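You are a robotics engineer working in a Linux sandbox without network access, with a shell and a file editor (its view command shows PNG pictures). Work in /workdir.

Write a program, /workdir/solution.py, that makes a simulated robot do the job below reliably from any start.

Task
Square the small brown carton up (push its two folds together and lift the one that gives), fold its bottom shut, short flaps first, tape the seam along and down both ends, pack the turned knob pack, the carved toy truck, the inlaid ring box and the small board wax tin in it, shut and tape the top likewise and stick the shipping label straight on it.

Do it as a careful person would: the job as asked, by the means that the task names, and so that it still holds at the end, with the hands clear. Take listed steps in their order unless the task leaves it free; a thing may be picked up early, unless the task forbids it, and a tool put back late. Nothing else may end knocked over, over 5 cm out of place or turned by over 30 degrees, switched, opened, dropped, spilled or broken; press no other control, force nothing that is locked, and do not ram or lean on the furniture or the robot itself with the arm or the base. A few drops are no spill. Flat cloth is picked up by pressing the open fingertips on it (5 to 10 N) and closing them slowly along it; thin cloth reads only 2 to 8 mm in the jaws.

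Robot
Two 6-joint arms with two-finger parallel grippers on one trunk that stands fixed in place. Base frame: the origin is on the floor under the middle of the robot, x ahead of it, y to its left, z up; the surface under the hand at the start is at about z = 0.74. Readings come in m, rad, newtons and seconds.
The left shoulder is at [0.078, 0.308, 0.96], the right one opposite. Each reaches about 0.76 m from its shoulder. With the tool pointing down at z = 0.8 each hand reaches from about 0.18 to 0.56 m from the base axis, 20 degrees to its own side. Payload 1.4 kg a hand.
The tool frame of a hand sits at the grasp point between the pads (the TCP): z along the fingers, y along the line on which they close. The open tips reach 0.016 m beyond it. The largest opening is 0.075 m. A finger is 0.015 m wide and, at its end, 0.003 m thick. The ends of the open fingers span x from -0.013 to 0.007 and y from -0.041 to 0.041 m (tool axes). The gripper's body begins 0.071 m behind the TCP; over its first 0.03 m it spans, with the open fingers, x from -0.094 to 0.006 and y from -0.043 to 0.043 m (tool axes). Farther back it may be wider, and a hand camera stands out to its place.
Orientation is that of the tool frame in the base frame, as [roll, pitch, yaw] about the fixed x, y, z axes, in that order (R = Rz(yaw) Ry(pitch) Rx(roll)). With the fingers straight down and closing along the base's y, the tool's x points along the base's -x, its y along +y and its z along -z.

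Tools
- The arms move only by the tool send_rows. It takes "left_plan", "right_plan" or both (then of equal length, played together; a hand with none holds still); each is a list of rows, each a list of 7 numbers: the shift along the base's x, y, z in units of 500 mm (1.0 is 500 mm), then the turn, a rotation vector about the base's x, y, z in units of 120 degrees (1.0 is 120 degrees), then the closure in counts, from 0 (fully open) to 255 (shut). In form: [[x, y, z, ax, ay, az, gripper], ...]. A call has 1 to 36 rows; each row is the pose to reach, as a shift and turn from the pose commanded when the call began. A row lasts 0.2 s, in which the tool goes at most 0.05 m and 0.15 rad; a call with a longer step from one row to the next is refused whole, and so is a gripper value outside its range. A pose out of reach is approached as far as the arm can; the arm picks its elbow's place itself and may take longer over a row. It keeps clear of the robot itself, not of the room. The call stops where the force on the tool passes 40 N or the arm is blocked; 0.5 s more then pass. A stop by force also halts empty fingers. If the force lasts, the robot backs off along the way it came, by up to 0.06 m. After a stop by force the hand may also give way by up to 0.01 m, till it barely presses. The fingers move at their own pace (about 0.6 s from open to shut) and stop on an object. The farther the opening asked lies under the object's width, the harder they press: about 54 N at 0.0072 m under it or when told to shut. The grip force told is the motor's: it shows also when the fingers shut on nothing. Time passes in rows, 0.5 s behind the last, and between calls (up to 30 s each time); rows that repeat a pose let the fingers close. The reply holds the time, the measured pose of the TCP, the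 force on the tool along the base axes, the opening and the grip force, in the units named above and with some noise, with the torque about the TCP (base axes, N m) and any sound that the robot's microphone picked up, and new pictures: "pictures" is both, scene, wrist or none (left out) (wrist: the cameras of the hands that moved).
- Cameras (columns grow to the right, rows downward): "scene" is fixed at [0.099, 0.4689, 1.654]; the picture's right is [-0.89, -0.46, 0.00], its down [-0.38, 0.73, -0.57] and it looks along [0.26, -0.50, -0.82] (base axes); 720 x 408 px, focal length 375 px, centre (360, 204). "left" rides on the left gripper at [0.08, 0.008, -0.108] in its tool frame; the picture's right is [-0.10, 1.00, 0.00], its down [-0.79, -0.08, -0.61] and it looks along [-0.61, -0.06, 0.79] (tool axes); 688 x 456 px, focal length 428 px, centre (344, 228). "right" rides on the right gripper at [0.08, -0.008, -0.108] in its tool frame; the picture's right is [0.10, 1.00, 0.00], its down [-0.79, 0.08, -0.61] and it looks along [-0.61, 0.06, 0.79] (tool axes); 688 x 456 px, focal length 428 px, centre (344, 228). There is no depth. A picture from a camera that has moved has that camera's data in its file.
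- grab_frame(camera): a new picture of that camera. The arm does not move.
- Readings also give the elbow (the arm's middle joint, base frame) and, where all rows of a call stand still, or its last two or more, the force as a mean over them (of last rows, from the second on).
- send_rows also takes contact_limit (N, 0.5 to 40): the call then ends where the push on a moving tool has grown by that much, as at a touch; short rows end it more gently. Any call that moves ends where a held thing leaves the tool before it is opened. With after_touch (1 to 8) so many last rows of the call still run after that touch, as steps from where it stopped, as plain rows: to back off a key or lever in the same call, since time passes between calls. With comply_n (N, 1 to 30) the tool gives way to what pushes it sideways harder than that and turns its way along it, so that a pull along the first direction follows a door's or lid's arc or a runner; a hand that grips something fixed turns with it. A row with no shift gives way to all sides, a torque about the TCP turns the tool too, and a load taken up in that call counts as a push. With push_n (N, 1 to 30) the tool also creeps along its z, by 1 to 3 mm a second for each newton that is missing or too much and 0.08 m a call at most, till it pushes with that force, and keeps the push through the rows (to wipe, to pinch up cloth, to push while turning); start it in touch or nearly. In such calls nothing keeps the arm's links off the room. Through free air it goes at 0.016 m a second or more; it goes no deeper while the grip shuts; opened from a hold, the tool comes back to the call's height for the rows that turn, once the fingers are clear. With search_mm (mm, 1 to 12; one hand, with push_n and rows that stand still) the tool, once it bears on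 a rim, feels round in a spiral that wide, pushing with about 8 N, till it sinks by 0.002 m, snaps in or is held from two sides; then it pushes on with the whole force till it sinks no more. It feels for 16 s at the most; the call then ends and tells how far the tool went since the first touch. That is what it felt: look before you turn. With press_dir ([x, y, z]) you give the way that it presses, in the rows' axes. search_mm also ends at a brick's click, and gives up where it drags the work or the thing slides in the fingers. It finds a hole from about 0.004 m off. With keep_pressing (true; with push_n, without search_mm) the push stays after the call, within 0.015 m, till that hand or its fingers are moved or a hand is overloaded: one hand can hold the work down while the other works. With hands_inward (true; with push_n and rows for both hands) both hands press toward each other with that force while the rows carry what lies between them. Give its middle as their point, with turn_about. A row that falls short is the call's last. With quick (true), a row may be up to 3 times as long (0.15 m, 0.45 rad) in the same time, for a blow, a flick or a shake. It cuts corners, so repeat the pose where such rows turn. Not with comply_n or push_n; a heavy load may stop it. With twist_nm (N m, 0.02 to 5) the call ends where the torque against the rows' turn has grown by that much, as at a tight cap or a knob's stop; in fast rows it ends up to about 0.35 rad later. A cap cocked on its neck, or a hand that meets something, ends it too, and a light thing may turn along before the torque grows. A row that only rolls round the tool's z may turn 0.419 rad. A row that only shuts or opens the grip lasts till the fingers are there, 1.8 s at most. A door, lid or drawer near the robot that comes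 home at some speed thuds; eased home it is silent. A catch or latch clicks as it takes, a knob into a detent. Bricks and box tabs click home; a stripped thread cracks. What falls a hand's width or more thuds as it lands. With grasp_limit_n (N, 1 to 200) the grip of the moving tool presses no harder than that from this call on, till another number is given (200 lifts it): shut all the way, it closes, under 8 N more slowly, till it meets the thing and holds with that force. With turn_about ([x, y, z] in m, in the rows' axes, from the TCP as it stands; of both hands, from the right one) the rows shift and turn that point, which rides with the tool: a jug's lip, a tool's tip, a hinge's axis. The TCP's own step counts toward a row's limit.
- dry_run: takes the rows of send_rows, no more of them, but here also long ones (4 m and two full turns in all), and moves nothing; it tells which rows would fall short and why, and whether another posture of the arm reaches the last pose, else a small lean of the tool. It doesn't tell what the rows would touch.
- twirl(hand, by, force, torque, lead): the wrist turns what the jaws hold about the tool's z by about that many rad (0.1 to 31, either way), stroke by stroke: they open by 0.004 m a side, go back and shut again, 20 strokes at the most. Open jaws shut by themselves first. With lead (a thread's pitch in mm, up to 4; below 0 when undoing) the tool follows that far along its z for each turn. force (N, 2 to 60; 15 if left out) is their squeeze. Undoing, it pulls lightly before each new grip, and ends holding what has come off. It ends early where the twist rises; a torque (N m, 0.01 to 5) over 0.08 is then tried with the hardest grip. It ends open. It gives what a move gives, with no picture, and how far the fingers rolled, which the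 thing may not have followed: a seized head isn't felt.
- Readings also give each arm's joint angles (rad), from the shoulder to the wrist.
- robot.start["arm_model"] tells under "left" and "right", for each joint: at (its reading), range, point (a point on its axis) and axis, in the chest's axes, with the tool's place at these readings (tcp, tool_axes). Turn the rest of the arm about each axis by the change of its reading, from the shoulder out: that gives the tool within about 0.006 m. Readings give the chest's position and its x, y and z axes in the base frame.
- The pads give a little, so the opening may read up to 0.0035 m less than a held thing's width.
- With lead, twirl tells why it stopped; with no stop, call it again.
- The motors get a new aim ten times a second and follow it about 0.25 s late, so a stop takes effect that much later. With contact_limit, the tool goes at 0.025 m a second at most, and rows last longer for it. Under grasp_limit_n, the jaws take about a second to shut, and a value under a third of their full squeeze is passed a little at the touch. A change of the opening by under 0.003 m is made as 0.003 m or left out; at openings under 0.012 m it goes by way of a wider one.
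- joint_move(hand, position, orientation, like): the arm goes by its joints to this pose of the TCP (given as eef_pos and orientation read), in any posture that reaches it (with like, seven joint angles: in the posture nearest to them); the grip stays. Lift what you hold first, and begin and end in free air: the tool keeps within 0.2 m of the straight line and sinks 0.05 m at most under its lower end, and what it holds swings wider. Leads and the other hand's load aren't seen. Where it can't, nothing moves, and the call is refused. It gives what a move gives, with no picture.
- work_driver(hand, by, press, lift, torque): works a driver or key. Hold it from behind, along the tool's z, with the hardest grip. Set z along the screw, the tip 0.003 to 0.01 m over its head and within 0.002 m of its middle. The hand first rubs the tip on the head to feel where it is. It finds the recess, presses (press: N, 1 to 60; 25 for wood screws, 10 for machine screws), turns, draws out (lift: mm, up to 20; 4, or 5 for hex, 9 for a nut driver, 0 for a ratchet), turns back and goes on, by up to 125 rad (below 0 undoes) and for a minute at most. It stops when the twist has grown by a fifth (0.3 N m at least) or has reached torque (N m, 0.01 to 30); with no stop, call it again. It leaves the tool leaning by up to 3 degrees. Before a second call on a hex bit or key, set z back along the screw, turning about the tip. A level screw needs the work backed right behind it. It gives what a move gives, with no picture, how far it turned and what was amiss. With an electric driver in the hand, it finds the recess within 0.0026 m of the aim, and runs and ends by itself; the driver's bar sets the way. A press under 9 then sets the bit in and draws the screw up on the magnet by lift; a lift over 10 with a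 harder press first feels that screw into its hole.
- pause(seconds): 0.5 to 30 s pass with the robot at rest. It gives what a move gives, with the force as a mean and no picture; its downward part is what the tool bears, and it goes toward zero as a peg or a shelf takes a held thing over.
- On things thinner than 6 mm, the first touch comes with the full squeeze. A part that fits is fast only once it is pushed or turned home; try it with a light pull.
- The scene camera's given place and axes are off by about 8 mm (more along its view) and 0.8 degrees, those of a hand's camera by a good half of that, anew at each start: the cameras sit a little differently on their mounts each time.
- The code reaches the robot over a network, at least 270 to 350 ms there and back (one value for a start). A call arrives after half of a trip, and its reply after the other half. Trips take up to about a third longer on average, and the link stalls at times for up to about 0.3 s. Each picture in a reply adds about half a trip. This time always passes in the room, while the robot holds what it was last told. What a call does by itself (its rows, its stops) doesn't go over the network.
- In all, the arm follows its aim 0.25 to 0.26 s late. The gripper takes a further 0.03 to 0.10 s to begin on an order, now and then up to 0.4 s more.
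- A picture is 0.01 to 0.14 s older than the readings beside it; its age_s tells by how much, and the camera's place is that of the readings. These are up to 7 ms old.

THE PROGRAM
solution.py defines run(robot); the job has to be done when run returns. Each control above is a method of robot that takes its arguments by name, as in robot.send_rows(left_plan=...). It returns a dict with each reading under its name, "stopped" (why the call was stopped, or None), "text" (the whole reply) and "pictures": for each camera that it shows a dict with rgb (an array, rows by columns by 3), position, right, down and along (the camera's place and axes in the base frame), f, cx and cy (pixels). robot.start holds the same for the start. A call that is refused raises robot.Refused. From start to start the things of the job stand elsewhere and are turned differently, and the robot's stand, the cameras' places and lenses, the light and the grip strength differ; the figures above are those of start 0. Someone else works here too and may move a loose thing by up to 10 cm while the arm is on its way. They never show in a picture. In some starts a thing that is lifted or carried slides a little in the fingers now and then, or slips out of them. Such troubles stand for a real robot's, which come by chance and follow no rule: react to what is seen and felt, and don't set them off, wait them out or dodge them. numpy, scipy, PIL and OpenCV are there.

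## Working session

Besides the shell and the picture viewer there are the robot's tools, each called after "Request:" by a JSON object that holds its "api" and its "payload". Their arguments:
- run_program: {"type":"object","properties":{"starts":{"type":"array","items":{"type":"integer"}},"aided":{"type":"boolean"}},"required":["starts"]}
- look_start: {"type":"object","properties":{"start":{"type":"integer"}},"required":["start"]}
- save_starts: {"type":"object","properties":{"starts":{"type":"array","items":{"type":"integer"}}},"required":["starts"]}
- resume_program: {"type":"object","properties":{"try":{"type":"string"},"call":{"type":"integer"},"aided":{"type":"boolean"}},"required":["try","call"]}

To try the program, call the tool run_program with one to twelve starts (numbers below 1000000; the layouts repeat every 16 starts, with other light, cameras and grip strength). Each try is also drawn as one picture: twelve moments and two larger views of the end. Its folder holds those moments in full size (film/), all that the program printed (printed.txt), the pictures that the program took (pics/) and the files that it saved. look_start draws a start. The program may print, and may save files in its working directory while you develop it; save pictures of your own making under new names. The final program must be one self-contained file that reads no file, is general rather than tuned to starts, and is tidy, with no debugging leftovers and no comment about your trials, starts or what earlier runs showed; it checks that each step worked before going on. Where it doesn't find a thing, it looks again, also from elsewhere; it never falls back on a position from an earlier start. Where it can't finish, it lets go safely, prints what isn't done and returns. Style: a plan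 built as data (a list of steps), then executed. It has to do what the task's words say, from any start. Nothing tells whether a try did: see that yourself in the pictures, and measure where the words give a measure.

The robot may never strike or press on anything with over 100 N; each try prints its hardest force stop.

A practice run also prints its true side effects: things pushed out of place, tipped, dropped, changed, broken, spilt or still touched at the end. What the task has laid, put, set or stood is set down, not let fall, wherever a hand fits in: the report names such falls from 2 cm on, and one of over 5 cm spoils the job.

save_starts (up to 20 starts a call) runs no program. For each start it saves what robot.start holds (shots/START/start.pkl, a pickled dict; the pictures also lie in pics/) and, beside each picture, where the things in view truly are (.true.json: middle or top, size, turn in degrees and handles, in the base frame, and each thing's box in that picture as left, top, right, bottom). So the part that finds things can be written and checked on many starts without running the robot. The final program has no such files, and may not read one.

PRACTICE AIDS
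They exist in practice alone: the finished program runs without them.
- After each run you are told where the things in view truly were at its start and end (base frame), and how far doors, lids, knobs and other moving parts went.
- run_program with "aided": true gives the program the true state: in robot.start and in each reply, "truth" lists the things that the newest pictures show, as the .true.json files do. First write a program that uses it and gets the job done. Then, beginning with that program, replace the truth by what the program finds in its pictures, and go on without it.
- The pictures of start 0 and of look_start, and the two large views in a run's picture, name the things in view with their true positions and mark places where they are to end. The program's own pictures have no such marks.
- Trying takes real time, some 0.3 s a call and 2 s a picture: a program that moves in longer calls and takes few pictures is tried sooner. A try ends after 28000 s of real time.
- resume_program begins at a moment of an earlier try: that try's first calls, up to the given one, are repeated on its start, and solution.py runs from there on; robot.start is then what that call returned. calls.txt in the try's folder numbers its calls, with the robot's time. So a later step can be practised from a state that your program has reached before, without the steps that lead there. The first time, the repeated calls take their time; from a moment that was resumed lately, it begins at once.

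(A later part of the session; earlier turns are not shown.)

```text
truly, at the start (base frame, m): small brown carton middle [0.414, -0.129, 0.742], turned -28.0 degrees; turned knob pack middle [0.58, 0.222, 0.758], turned -155.0 degrees; small brown carton inside top [0.393, -0.168, 0.818], turned -28.0 degrees; carved toy truck middle [0.362, 0.194, 0.759], turned -80.0 degrees; inlaid ring box middle [0.465, 0.209, 0.759], turned 36.0 degrees; small board wax tin middle [0.345, 0.081, 0.755], turned -18.0 degrees; shipping label middle [0.529, 0.071, 0.815], turned -108.0 degrees; small brown carton left bottom flap middle [0.343, -0.188, 0.748], turned to 0.0 degrees (shut 90.0, open 0.0); small brown carton left wall middle [0.383, -0.113, 0.748], turned to 2.0 degrees (shut 90.0, open 0.0); small brown carton front bottom flap middle [0.373, -0.208, 0.742], turned to 0.0 degrees (shut 90.0, open 0.0); small brown carton left top flap middle [0.422, -0.037, 0.748], turned to 0.0 degrees (shut 90.0, open 0.0); small brown carton front top flap middle [0.455, -0.05, 0.742], turned to 0.0 degrees (shut 90.0, open 0.0); small brown carton back bottom flap middle [0.506, -0.277, 0.751], turned to 0.0 degrees (shut 90.0, open 0.0); small brown carton back wall middle [0.547, -0.198, 0.751], turned to 178.0 degrees (shut 90.0, open 0.0); small brown carton back top flap middle [0.588, -0.119, 0.751], turned to 0.0 degrees (shut 90.0, open 0.0); label feeder middle [0.554, 0.063, 0.777], turned -108.0 degrees
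truly, at the end (base frame, m): small brown carton middle [0.462, -0.047, 0.792], turned -43.0 degrees; shipping label middle [0.407, -0.101, 0.845], turned -134.0 degrees; red tape gun middle [0.478, -0.544, 0.769], turned 7.0 degrees; small brown carton back wall middle [0.363, -0.164, 0.792], turned to 92.4 degrees (shut 90.0, open 0.0); small brown carton back top flap middle [0.389, -0.136, 0.843], turned to 90.2 degrees (shut 90.0, open 0.0); small brown carton right top flap middle [0.466, -0.157, 0.839], turned to 90.0 degrees (shut 90.0, open 0.0); small brown carton right wall middle [0.495, -0.181, 0.792], turned to 87.6 degrees (shut 90.0, open 0.0); small brown carton left top flap middle [0.359, -0.054, 0.839], turned to 90.0 degrees (shut 90.0, open 0.0); small brown carton front top flap middle [0.437, -0.075, 0.843], turned to 90.3 degrees (shut 90.0, open 0.0)
truly, parts that move: small brown carton left bottom flap turns from 90 (shut) to 0 (open) degrees: 0 at the start, 0 to 154.5 on the way, 89.7 at the end; small brown carton left wall turns from 90 (shut) to 0 (open) degrees: 2 at the start, 2 to 135 on the way, 87.6 at the end; small brown carton front bottom flap turns from 90 (shut) to 0 (open) degrees: 0 at the start, -1.9 to 90.4 on the way, 90 at the end; small brown carton left top flap turns from 90 (shut) to 0 (open) degrees: 0 at the start, 0 to 147.1 on the way, 90 at the end; small brown carton front top flap turns from 90 (shut) to 0 (open) degrees: 0 at the start, -11.3 to 90.3 on the way, 90.3 at the end; small brown carton back bottom flap turns from 90 (shut) to 0 (open) degrees: 0 at the start, -9 to 90.4 on the way, 90 at the end; small brown carton back wall turns from 90 (shut) to 0 (open) degrees: 178 at the start, 45 to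 178 on the way, 92.4 at the end; small brown carton back top flap turns from 90 (shut) to 0 (open) degrees: 0 at the start, -0.5 to 90.4 on the way, 90.2 at the end
done

start 75: the program ran to its end; ended at 836 s after 307 calls; force stops 0; side effects: none; picture: runs/101_start75/film.png
truly, at the start (base frame, m): turned knob pack middle [0.455, 0.115, 0.758], turned -174.0 degrees; small brown carton inside top [0.275, -0.224, 0.818], turned -85.0 degrees; carved toy truck middle [0.394, 0.197, 0.759], turned -9.0 degrees; inlaid ring box middle [0.397, -0.007, 0.759], turned 8.0 degrees; small board wax tin middle [0.55, 0.129, 0.755], turned 169.0 degrees; shipping label middle [0.543, -0.017, 0.815], turned -75.0 degrees; small brown carton left wall middle [0.317, -0.185, 0.748], turned to 2.0 degrees (shut 90.0, open 0.0); small brown carton left bottom flap middle [0.232, -0.192, 0.748], turned to 0.0 degrees (shut 90.0, open 0.0); small brown carton front bottom flap middle [0.231, -0.227, 0.742], turned to 0.0 degrees (shut 90.0, open 0.0); small brown carton left top flap middle [0.401, -0.179, 0.748], turned to 0.0 degrees (shut 90.0, open 0.0); small brown carton front top flap middle [0.408, -0.213, 0.742], turned to 0.0 degrees (shut 90.0, open 0.0); small brown carton back wall middle [0.332, -0.37, 0.751], turned to 178.0 degrees (shut 90.0, open 0.0); small brown carton back bottom flap middle [0.243, -0.377, 0.751], turned to 0.0 degrees (shut 90.0, open 0.0); small brown carton back top flap middle [0.42, -0.363, 0.751], turned to 0.0 degrees (shut 90.0, open 0.0); label feeder middle [0.568, -0.01, 0.777], turned -75.0 degrees
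truly, at the end (base frame, m): small brown carton middle [0.34, -0.19, 0.742], turned -47.0 degrees; turned knob pack middle [0.455, 0.115, 0.758], turned -174.0 degrees; carved toy truck middle [0.394, 0.197, 0.759], turned -9.0 degrees; inlaid ring box middle [0.328, 0.096, 0.759], turned 7.0 degrees; small board wax tin middle [0.55, 0.129, 0.755], turned 169.0 degrees; shipping label middle [0.544, -0.016, 0.815], turned -75.0 degrees; small brown carton back bottom flap middle [0.294, -0.272, 0.893], turned to 0.2 degrees (shut 90.0, open 0.0); small brown carton back wall middle [0.359, -0.211, 0.893], turned to 101.0 degrees (shut 90.0, open 0.0); small brown carton back top flap middle [0.424, -0.15, 0.893], turned to -0.3 degrees (shut 90.0, open 0.0); small brown carton left wall middle [0.273, -0.119, 0.818], turned to 79.0 degrees (shut 90.0, open 0.0); small brown carton left top flap middle [0.335, -0.061, 0.818], turned to 1.0 degrees (shut 90.0, open 0.0); small brown carton right wall middle [0.426, -0.282, 0.817], turned to 79.0 degrees (shut 90.0, open 0.0); small brown carton left bottom flap middle [0.211, -0.178, 0.818], turned to 0.6 degrees (shut 90.0, open 0.0); small brown carton right top flap middle [0.488, -0.224, 0.817], turned to 0.0 degrees (shut 90.0, open 0.0); small brown carton front bottom flap middle [0.275, -0.251, 0.742], turned to 1.0 degrees (shut 90.0, open 0.0); small brown carton front top flap middle [0.404, -0.129, 0.742], turned to 0.9 degrees (shut 90.0, open 0.0)
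truly, parts that move: small brown carton left wall turns from 90 (shut) to 0 (open) degrees: 2 at the start, 2 to 135 on the way, 79 at the end; small brown carton left bottom flap turns from 90 (shut) to 0 (open) degrees: 0 at the start, 0 to 0.6 on the way, 0.6 at the end; small brown carton front bottom flap turns from 90 (shut) to 0 (open) degrees: 0 at the start, -0.1 to 5.6 on the way, 1 at the end; small brown carton left top flap turns from 90 (shut) to 0 (open) degrees: 0 at the start, 0 to 1 on the way, 1 at the end; small brown carton front top flap turns from 90 (shut) to 0 (open) degrees: 0 at the start, 0 to 2.3 on the way, 0.9 at the end; small brown carton back wall turns from 90 (shut) to 0 (open) degrees: 178 at the start, 45 to 178 on the way, 101 at the end; small brown carton back bottom flap turns from 90 (shut) to 0 (open) degrees: 0 at the start, -13.8 to 0.2 on the way, 0.2 at the end; small brown carton back top flap turns from 90 (shut) to 0 (open) degrees: 0 at the start, -5.8 to 0 on the way, -0.3 at the end
FAILED 3 stand it bottom up #307: the flap is not between the fingers

start 69: the program ran to its end; ended at 1872 s after 764 calls; force stops 0; side effects: none; picture: runs/101_start69/film.png
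truly, at the start (base frame, m): small brown carton middle [0.365, -0.21, 0.742], turned -100.0 degrees; turned knob pack middle [0.393, 0.264, 0.758], turned 19.0 degrees; small brown carton inside top [0.321, -0.202, 0.818], turned -100.0 degrees; carved toy truck middle [0.366, 0.133, 0.759], turned -175.0 degrees; inlaid ring box middle [0.39, -0.049, 0.759], turned 95.0 degrees; small board wax tin middle [0.306, 0.038, 0.755], turned 174.0 degrees; shipping label middle [0.52, 0.082, 0.815], turned -101.0 degrees; small brown carton left wall middle [0.371, -0.176, 0.748], turned to 2.0 degrees (shut 90.0, open 0.0); small brown carton left bottom flap middle [0.287, -0.161, 0.748], turned to 0.0 degrees (shut 90.0, open 0.0); small brown carton front bottom flap middle [0.277, -0.195, 0.742], turned to 0.0 degrees (shut 90.0, open 0.0); small brown carton left top flap middle [0.455, -0.191, 0.748], turned to 0.0 degrees (shut 90.0, open 0.0); small brown carton front top flap middle [0.452, -0.226, 0.742], turned to 0.0 degrees (shut 90.0, open 0.0); small brown carton back wall middle [0.338, -0.358, 0.751], turned to 178.0 degrees (shut 90.0, open 0.0); small brown carton back bottom flap middle [0.251, -0.342, 0.751], turned to 0.0 degrees (shut 90.0, open 0.0); label feeder middle [0.545, 0.077, 0.777], turned -101.0 degrees; small brown carton back top flap middle [0.426, -0.374, 0.751], turned to 0.0 degrees (shut 90.0, open 0.0)
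truly, at the end (base frame, m): small brown carton middle [0.46, -0.066, 0.792], turned -39.0 degrees; shipping label middle [0.413, -0.124, 0.845], turned -128.0 degrees; red tape gun middle [0.461, -0.523, 0.769], turned 14.0 degrees; small brown carton back wall middle [0.368, -0.189, 0.792], turned to 92.4 degrees (shut 90.0, open 0.0); small brown carton back top flap middle [0.392, -0.159, 0.843], turned to 90.2 degrees (shut 90.0, open 0.0); small brown carton right top flap middle [0.471, -0.175, 0.839], turned to 90.0 degrees (shut 90.0, open 0.0); small brown carton right wall middle [0.501, -0.198, 0.792], turned to 87.6 degrees (shut 90.0, open 0.0); small brown carton left top flap middle [0.358, -0.08, 0.837], turned to 92.7 degrees (shut 90.0, open 0.0); small brown carton front top flap middle [0.436, -0.095, 0.843], turned to 90.3 degrees (shut 90.0, open 0.0); small brown carton left wall middle [0.327, -0.057, 0.792], turned to 87.6 degrees (shut 90.0, open 0.0)
truly, parts that move: small brown carton left wall turns from 90 (shut) to 0 (open) degrees: 2 at the start, 2 to 135 on the way, 87.6 at the end; small brown carton left bottom flap turns from 90 (shut) to 0 (open) degrees: 0 at the start, 0 to 154.2 on the way, 89.7 at the end; small brown carton front bottom flap turns from 90 (shut) to 0 (open) degrees: 0 at the start, -2.5 to 90.4 on the way, 90 at the end; small brown carton left top flap turns from 90 (shut) to 0 (open) degrees: 0 at the start, 0 to 154.1 on the way, 92.7 at the end; small brown carton front top flap turns from 90 (shut) to 0 (open) degrees: 0 at the start, -13.4 to 90.4 on the way, 90.3 at the end; small brown carton back wall turns from 90 (shut) to 0 (open) degrees: 178 at the start, 45 to 178 on the way, 92.4 at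 the end; small brown carton back bottom flap turns from 90 (shut) to 0 (open) degrees: 0 at the start, -9.6 to 90.4 on the way, 90 at the end; small brown carton back top flap turns from 90 (shut) to 0 (open) degrees: 0 at the start, 0 to 90.4 on the way, 90.2 at the end
done

start 65: the program ran to its end; ended at 1072 s after 366 calls; force stops 0; side effects: none; picture: runs/101_start65/film.png
truly, at the start (base frame, m): turned knob pack middle [0.403, 0.174, 0.758], turned 168.0 degrees; small brown carton inside top [0.322, -0.208, 0.818], turned -95.0 degrees; carved toy truck middle [0.285, 0.207, 0.759], turned 125.0 degrees; inlaid ring box middle [0.349, 0.029, 0.759], turned 31.0 degrees; small board wax tin middle [0.249, 0.034, 0.755], turned -74.0 degrees; shipping label middle [0.474, 0.021, 0.815], turned -66.0 degrees; small brown carton left wall middle [0.37, -0.177, 0.748], turned to 2.0 degrees (shut 90.0, open 0.0); small brown carton left bottom flap middle [0.285, -0.169, 0.748], turned to 0.0 degrees (shut 90.0, open 0.0); small brown carton front bottom flap middle [0.278, -0.204, 0.742], turned to 0.0 degrees (shut 90.0, open 0.0); small brown carton left top flap middle [0.455, -0.186, 0.748], turned to 0.0 degrees (shut 90.0, open 0.0); small brown carton front top flap middle [0.455, -0.221, 0.742], turned to 0.0 degrees (shut 90.0, open 0.0); small brown carton back wall middle [0.352, -0.362, 0.751], turned to 178.0 degrees (shut 90.0, open 0.0); small brown carton back bottom flap middle [0.264, -0.353, 0.751], turned to 0.0 degrees (shut 90.0, open 0.0); small brown carton back top flap middle [0.441, -0.37, 0.751], turned to 0.0 degrees (shut 90.0, open 0.0); label feeder middle [0.497, 0.031, 0.777], turned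 -66.0 degrees; carton leaflet middle [0.714, -0.252, 0.873], turned -86.0 degrees
truly, at the end (base frame, m): turned knob pack middle [0.403, 0.174, 0.758], turned 168.0 degrees; carved toy truck middle [0.285, 0.207, 0.759], turned 125.0 degrees; inlaid ring box middle [0.349, 0.029, 0.759], turned 30.0 degrees; small board wax tin middle [0.249, 0.034, 0.755], turned -74.0 degrees; shipping label middle [0.474, 0.021, 0.815], turned -66.0 degrees; small brown carton right wall middle [0.297, -0.232, 0.819], turned to 91.2 degrees (shut 90.0, open 0.0); small brown carton right bottom flap middle [0.212, -0.231, 0.818], turned to 1.2 degrees (shut 90.0, open 0.0); small brown carton right top flap middle [0.382, -0.232, 0.819], turned to -0.0 degrees (shut 90.0, open 0.0); small brown carton back wall middle [0.297, -0.118, 0.895], turned to 88.8 degrees (shut 90.0, open 0.0); small brown carton back bottom flap middle [0.209, -0.118, 0.894], turned to 1.8 degrees (shut 90.0, open 0.0); small brown carton back top flap middle [0.386, -0.118, 0.896], turned to -0.7 degrees (shut 90.0, open 0.0); red tape gun middle [0.438, -0.66, 0.769], turned 0.0 degrees; small brown carton front bottom flap middle [0.209, -0.121, 0.743], turned to 1.2 degrees (shut 90.0, open 0.0); small brown carton left wall middle [0.297, -0.008, 0.819], turned to 91.2 degrees (shut 90.0, open 0.0); small brown carton left bottom flap middle [0.212, -0.007, 0.819], turned to -1.2 degrees (shut 90.0, open 0.0)
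truly, parts that move: small brown carton left wall turns from 90 (shut) to 0 (open) degrees: 2 at the start, 2 to 135 on the way, 91.2 at the end; small brown carton left bottom flap turns from 90 (shut) to 0 (open) degrees: 0 at the start, -1.4 to 0.5 on the way, -1.2 at the end; small brown carton front bottom flap turns from 90 (shut) to 0 (open) degrees: 0 at the start, -0.1 to 5.3 on the way, 1.2 at the end; small brown carton left top flap turns from 90 (shut) to 0 (open) degrees: 0 at the start, 0 to 2.3 on the way, 1.2 at the end; small brown carton front top flap turns from 90 (shut) to 0 (open) degrees: 0 at the start, 0 to 2.8 on the way, 1.2 at the end; small brown carton back wall turns from 90 (shut) to 0 (open) degrees: 178 at the start, 45 to 178 on the way, 88.8 at the end; small brown carton back bottom flap turns from 90 (shut) to 0 (open) degrees: 0 at the start, -26.7 to 8.8 on the way, 1.8 at the end; small brown carton back top flap turns from 90 (shut) to 0 (open) degrees: 0 at the start, -6.9 to 0 on the way, -0.7 at the end
FAILED 3 stand it bottom up #366: the carton is not to be seen as it should be

start 62: the simulator could not run this start; take another

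start 64: the program ran to its end; ended at 1894 s after 780 calls; force stops 0; side effects: none; picture: runs/101_start64/film.png
truly, at the start (base frame, m): turned knob pack middle [0.447, 0.208, 0.758], turned -175.0 degrees; small brown carton inside top [0.461, -0.222, 0.818], turned -89.0 degrees; carved toy truck middle [0.492, 0.017, 0.759], turned 97.0 degrees; inlaid ring box middle [0.363, -0.055, 0.759], turned -13.0 degrees; small board wax tin middle [0.323, 0.085, 0.755], turned -37.0 degrees; shipping label middle [0.594, 0.043, 0.815], turned -102.0 degrees; small brown carton left bottom flap middle [0.42, -0.188, 0.748], turned to 0.0 degrees (shut 90.0, open 0.0); small brown carton front bottom flap middle [0.417, -0.223, 0.742], turned to 0.0 degrees (shut 90.0, open 0.0); small brown carton left wall middle [0.505, -0.186, 0.748], turned to 2.0 degrees (shut 90.0, open 0.0); small brown carton back bottom flap middle [0.42, -0.373, 0.751], turned to 0.0 degrees (shut 90.0, open 0.0); small brown carton back wall middle [0.509, -0.371, 0.751], turned to 178.0 degrees (shut 90.0, open 0.0); small brown carton left top flap middle [0.59, -0.184, 0.748], turned to 0.0 degrees (shut 90.0, open 0.0); small brown carton front top flap middle [0.595, -0.219, 0.742], turned to 0.0 degrees (shut 90.0, open 0.0); small brown carton back top flap middle [0.598, -0.369, 0.751], turned to 0.0 degrees (shut 90.0, open 0.0); label feeder middle [0.619, 0.038, 0.777], turned -102.0 degrees
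truly, at the end (base frame, m): small brown carton middle [0.449, -0.07, 0.792], turned -45.0 degrees; shipping label middle [0.399, -0.121, 0.845], turned -133.0 degrees; small brown carton back wall middle [0.341, -0.18, 0.792], turned to 91.4 degrees (shut 90.0, open 0.0); small brown carton back top flap middle [0.369, -0.153, 0.843], turned to 90.1 degrees (shut 90.0, open 0.0); small brown carton right top flap middle [0.446, -0.178, 0.839], turned to 90.0 degrees (shut 90.0, open 0.0); small brown carton right wall middle [0.473, -0.205, 0.792], turned to 88.6 degrees (shut 90.0, open 0.0); red tape gun middle [0.5, -0.604, 0.769], turned 18.0 degrees; small brown carton left top flap middle [0.344, -0.072, 0.839], turned to 90.0 degrees (shut 90.0, open 0.0); small brown carton front top flap middle [0.421, -0.097, 0.843], turned to 90.3 degrees (shut 90.0, open 0.0); small brown carton left wall middle [0.316, -0.045, 0.792], turned to 88.6 degrees (shut 90.0, open 0.0)
truly, parts that move: small brown carton left bottom flap turns from 90 (shut) to 0 (open) degrees: 0 at the start, 0 to 153.4 on the way, 89.7 at the end; small brown carton front bottom flap turns from 90 (shut) to 0 (open) degrees: 0 at the start, -2 to 90.4 on the way, 90 at the end; small brown carton left wall turns from 90 (shut) to 0 (open) degrees: 2 at the start, 2 to 135 on the way, 88.6 at the end; small brown carton back bottom flap turns from 90 (shut) to 0 (open) degrees: 0 at the start, -9.7 to 90.4 on the way, 90 at the end; small brown carton back wall turns from 90 (shut) to 0 (open) degrees: 178 at the start, 45 to 178 on the way, 91.4 at the end; small brown carton left top flap turns from 90 (shut) to 0 (open) degrees: 0 at the start, 0 to 136.4 on the way, 90 at the end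; small brown carton front top flap turns from 90 (shut) to 0 (open) degrees: 0 at the start, -14.9 to 90.3 on the way, 90.3 at the end; small brown carton back top flap turns from 90 (shut) to 0 (open) degrees: 0 at the start, -0.2 to 90.4 on the way, 90.1 at the end
done

start 58: the program ran to its end; ended at 2474 s after 1066 calls; force stops 0; side effects: none; picture: runs/101_start58/film.png
truly, at the start (base frame, m): small brown carton middle [0.448, -0.163, 0.742], turned 2.0 degrees; turned knob pack middle [0.471, 0.086, 0.758], turned -10.0 degrees; small brown carton inside top [0.45, -0.208, 0.818], turned 2.0 degrees; carved toy truck middle [0.35, 0.192, 0.759], turned -113.0 degrees; inlaid ring box middle [0.432, 0.17, 0.759], turned 179.0 degrees; small board wax tin middle [0.433, 0.332, 0.755], turned -27.0 degrees; shipping label middle [0.592, 0.081, 0.815], turned -125.0 degrees; small brown carton left wall middle [0.413, -0.165, 0.748], turned to 2.0 degrees (shut 90.0, open 0.0); small brown carton left bottom flap middle [0.416, -0.249, 0.748], turned to 0.0 degrees (shut 90.0, open 0.0); small brown carton left top flap middle [0.409, -0.08, 0.748], turned to 0.0 degrees (shut 90.0, open 0.0); small brown carton front bottom flap middle [0.451, -0.252, 0.742], turned to 0.0 degrees (shut 90.0, open 0.0); small brown carton front top flap middle [0.444, -0.074, 0.742], turned to 0.0 degrees (shut 90.0, open 0.0); red tape gun middle [0.459, -0.375, 0.769], turned 2.0 degrees; small brown carton back wall middle [0.597, -0.157, 0.751], turned to 178.0 degrees (shut 90.0, open 0.0); small brown carton back bottom flap middle [0.601, -0.245, 0.751], turned to 0.0 degrees (shut 90.0, open 0.0); small brown carton back top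 flap middle [0.594, -0.068, 0.751], turned to 0.0 degrees (shut 90.0, open 0.0)
truly, at the end (base frame, m): small brown carton middle [0.475, -0.05, 0.792], turned -39.0 degrees; shipping label middle [0.434, -0.099, 0.845], turned -129.0 degrees; red tape gun middle [0.458, -0.375, 0.769], turned 2.0 degrees; small brown carton back wall middle [0.38, -0.171, 0.792], turned to 91.4 degrees (shut 90.0, open 0.0); small brown carton back top flap middle [0.404, -0.142, 0.843], turned to 90.2 degrees (shut 90.0, open 0.0); small brown carton right top flap middle [0.484, -0.158, 0.839], turned to 90.3 degrees (shut 90.0, open 0.0); small brown carton right wall middle [0.514, -0.182, 0.792], turned to 88.6 degrees (shut 90.0, open 0.0); small brown carton left top flap middle [0.371, -0.063, 0.838], turned to 92.4 degrees (shut 90.0, open 0.0); small brown carton front top flap middle [0.451, -0.08, 0.843], turned to 90.3 degrees (shut 90.0, open 0.0)
truly, parts that move: small brown carton left wall turns from 90 (shut) to 0 (open) degrees: 2 at the start, 2 to 135 on the way, 88.6 at the end; small brown carton left bottom flap turns from 90 (shut) to 0 (open) degrees: 0 at the start, 0 to 161 on the way, 89.7 at the end; small brown carton left top flap turns from 90 (shut) to 0 (open) degrees: 0 at the start, 0 to 153.4 on the way, 92.4 at the end; small brown carton front bottom flap turns from 90 (shut) to 0 (open) degrees: 0 at the start, -1.9 to 90.7 on the way, 90.1 at the end; small brown carton front top flap turns from 90 (shut) to 0 (open) degrees: 0 at the start, -10.9 to 90.4 on the way, 90.3 at the end; small brown carton back wall turns from 90 (shut) to 0 (open) degrees: 178 at the start, 45 to 178 on the way, 91.4 at the end; small brown carton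 back bottom flap turns from 90 (shut) to 0 (open) degrees: 0 at the start, -9 to 90.5 on the way, 90 at the end; small brown carton back top flap turns from 90 (shut) to 0 (open) degrees: 0 at the start, -1.9 to 90.4 on the way, 90.2 at the end
done

start 60: the program ran to its end; ended at 2301 s after 946 calls; force stops 2, the hardest at 40 N; side effects: none; picture: runs/101_start60/film.png
truly, at the start (base frame, m): small brown carton middle [0.362, -0.193, 0.742], turned -1.0 degrees; turned knob pack middle [0.512, 0.284, 0.758], turned 112.0 degrees; small brown carton inside top [0.361, -0.237, 0.818], turned -1.0 degrees; carved toy truck middle [0.283, 0.24, 0.759], turned 55.0 degrees; inlaid ring box middle [0.346, 0.079, 0.759], turned -87.0 degrees; small board wax tin middle [0.411, 0.236, 0.755], turned -77.0 degrees; shipping label middle [0.503, 0.093, 0.815], turned -118.0 degrees; small brown carton left wall middle [0.327, -0.192, 0.748], turned to 2.0 degrees (shut 90.0, open 0.0); small brown carton left top flap middle [0.328, -0.107, 0.748], turned to 0.0 degrees (shut 90.0, open 0.0); small brown carton front top flap middle [0.363, -0.104, 0.742], turned to 0.0 degrees (shut 90.0, open 0.0); small brown carton left bottom flap middle [0.326, -0.277, 0.748], turned to 0.0 degrees (shut 90.0, open 0.0); small brown carton front bottom flap middle [0.361, -0.282, 0.742], turned to 0.0 degrees (shut 90.0, open 0.0); label feeder middle [0.526, 0.081, 0.777], turned -118.0 degrees; small brown carton back wall middle [0.512, -0.195, 0.751], turned to 178.0 degrees (shut 90.0, open 0.0); small brown carton back top flap middle [0.513, -0.106, 0.751], turned to 0.0 degrees (shut 90.0, open 0.0); small brown carton back bottom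 flap middle [0.511, -0.284, 0.751], turned to 0.0 degrees (shut 90.0, open 0.0)
truly, at the end (base frame, m): small brown carton middle [0.473, -0.061, 0.792], turned -39.0 degrees; shipping label middle [0.369, 0.021, 0.774], turned -77.0 degrees; small brown carton back top flap middle [0.404, -0.154, 0.843], turned to 90.2 degrees (shut 90.0, open 0.0); small brown carton left top flap middle [0.37, -0.075, 0.838], turned to 91.7 degrees (shut 90.0, open 0.0); small brown carton back wall middle [0.381, -0.184, 0.792], turned to 91.9 degrees (shut 90.0, open 0.0); small brown carton front top flap middle [0.449, -0.091, 0.843], turned to 90.4 degrees (shut 90.0, open 0.0); small brown carton left wall middle [0.34, -0.052, 0.792], turned to 88.1 degrees (shut 90.0, open 0.0); small brown carton right top flap middle [0.484, -0.169, 0.839], turned to 90.8 degrees (shut 90.0, open 0.0); small brown carton right wall middle [0.514, -0.192, 0.792], turned to 88.1 degrees (shut 90.0, open 0.0); label feeder middle [0.526, 0.081, 0.777], turned -118.0 degrees; red tape gun middle [0.384, -0.56, 0.769], turned 63.0 degrees
truly, parts that move: small brown carton left wall turns from 90 (shut) to 0 (open) degrees: 2 at the start, 2 to 135 on the way, 88.1 at the end; small brown carton left top flap turns from 90 (shut) to 0 (open) degrees: 0 at the start, 0 to 152.1 on the way, 91.7 at the end; small brown carton front top flap turns from 90 (shut) to 0 (open) degrees: 0 at the start, -12.5 to 90.4 on the way, 90.4 at the end; small brown carton left bottom flap turns from 90 (shut) to 0 (open) degrees: 0 at the start, 0 to 154.3 on the way, 89.7 at the end; small brown carton front bottom flap turns from 90 (shut) to 0 (open) degrees: 0 at the start, -2 to 90.4 on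 the way, 90 at the end; small brown carton back wall turns from 90 (shut) to 0 (open) degrees: 178 at the start, 45 to 178 on the way, 91.9 at the end; small brown carton back top flap turns from 90 (shut) to 0 (open) degrees: 0 at the start, -0.5 to 90.4 on the way, 90.2 at the end; small brown carton back bottom flap turns from 90 (shut) to 0 (open) degrees: 0 at the start, -10.9 to 90.5 on the way, 90 at the end
FAILED 18 press the label down #946: the label is not to be seen on the carton

start 71: the program ran to its end; ended at 1999 s after 815 calls; force stops 0; side effects: none; picture: runs/101_start71/film.png
truly, at the start (base frame, m): small brown carton middle [0.423, -0.136, 0.742], turned -75.0 degrees; turned knob pack middle [0.542, 0.285, 0.758], turned -17.0 degrees; small brown carton inside top [0.38, -0.148, 0.818], turned -75.0 degrees; carved toy truck middle [0.421, 0.213, 0.759], turned -109.0 degrees; inlaid ring box middle [0.457, 0.074, 0.759], turned -75.0 degrees; small board wax tin middle [0.356, 0.052, 0.755], turned -132.0 degrees; shipping label middle [0.64, 0.112, 0.815], turned -67.0 degrees; small brown carton left bottom flap middle [0.332, -0.125, 0.748], turned to 0.0 degrees (shut 90.0, open 0.0); small brown carton front bottom flap middle [0.338, -0.16, 0.742], turned to 0.0 degrees (shut 90.0, open 0.0); small brown carton left wall middle [0.414, -0.102, 0.748], turned to 2.0 degrees (shut 90.0, open 0.0); small brown carton back bottom flap middle [0.377, -0.304, 0.751], turned to 0.0 degrees (shut 90.0, open 0.0); small brown carton left top flap middle [0.496, -0.08, 0.748], turned to 0.0 degrees (shut 90.0, open 0.0); small brown carton front top flap middle [0.509, -0.112, 0.742], turned to 0.0 degrees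 (shut 90.0, open 0.0); small brown carton back wall middle [0.463, -0.28, 0.751], turned to 178.0 degrees (shut 90.0, open 0.0); small brown carton back top flap middle [0.549, -0.257, 0.751], turned to 0.0 degrees (shut 90.0, open 0.0); label feeder middle [0.664, 0.123, 0.777], turned -67.0 degrees
truly, at the end (base frame, m): shipping label middle [0.421, -0.119, 0.845], turned -125.0 degrees; small brown carton back wall middle [0.378, -0.183, 0.792], turned to 92.0 degrees (shut 90.0, open 0.0); small brown carton back top flap middle [0.4, -0.152, 0.843], turned to 90.2 degrees (shut 90.0, open 0.0); small brown carton right top flap middle [0.48, -0.162, 0.839], turned to 90.0 degrees (shut 90.0, open 0.0); red tape gun middle [0.578, -0.433, 0.769], turned 19.0 degrees; small brown carton left top flap middle [0.36, -0.076, 0.838], turned to 92.3 degrees (shut 90.0, open 0.0); small brown carton right wall middle [0.511, -0.183, 0.792], turned to 88.0 degrees (shut 90.0, open 0.0); small brown carton front top flap middle [0.44, -0.086, 0.843], turned to 90.3 degrees (shut 90.0, open 0.0)
truly, parts that move: small brown carton left bottom flap turns from 90 (shut) to 0 (open) degrees: 0 at the start, 0 to 155.5 on the way, 89.7 at the end; small brown carton front bottom flap turns from 90 (shut) to 0 (open) degrees: 0 at the start, -2.4 to 90.5 on the way, 90 at the end; small brown carton left wall turns from 90 (shut) to 0 (open) degrees: 2 at the start, 2 to 135 on the way, 88 at the end; small brown carton back bottom flap turns from 90 (shut) to 0 (open) degrees: 0 at the start, -9.8 to 90.4 on the way, 90 at the end; small brown carton left top flap turns from 90 (shut) to 0 (open) degrees: 0 at the start, 0 to 153.6 on the way, 92.3 at the end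; small brown carton front top flap turns from 90 (shut) to 0 (open) degrees: 0 at the start, -18 to 90.4 on the way, 90.3 at the end; small brown carton back wall turns from 90 (shut) to 0 (open) degrees: 178 at the start, 45 to 178 on the way, 92 at the end; small brown carton back top flap turns from 90 (shut) to 0 (open) degrees: 0 at the start, -1.3 to 90.4 on the way, 90.2 at the end
done
```

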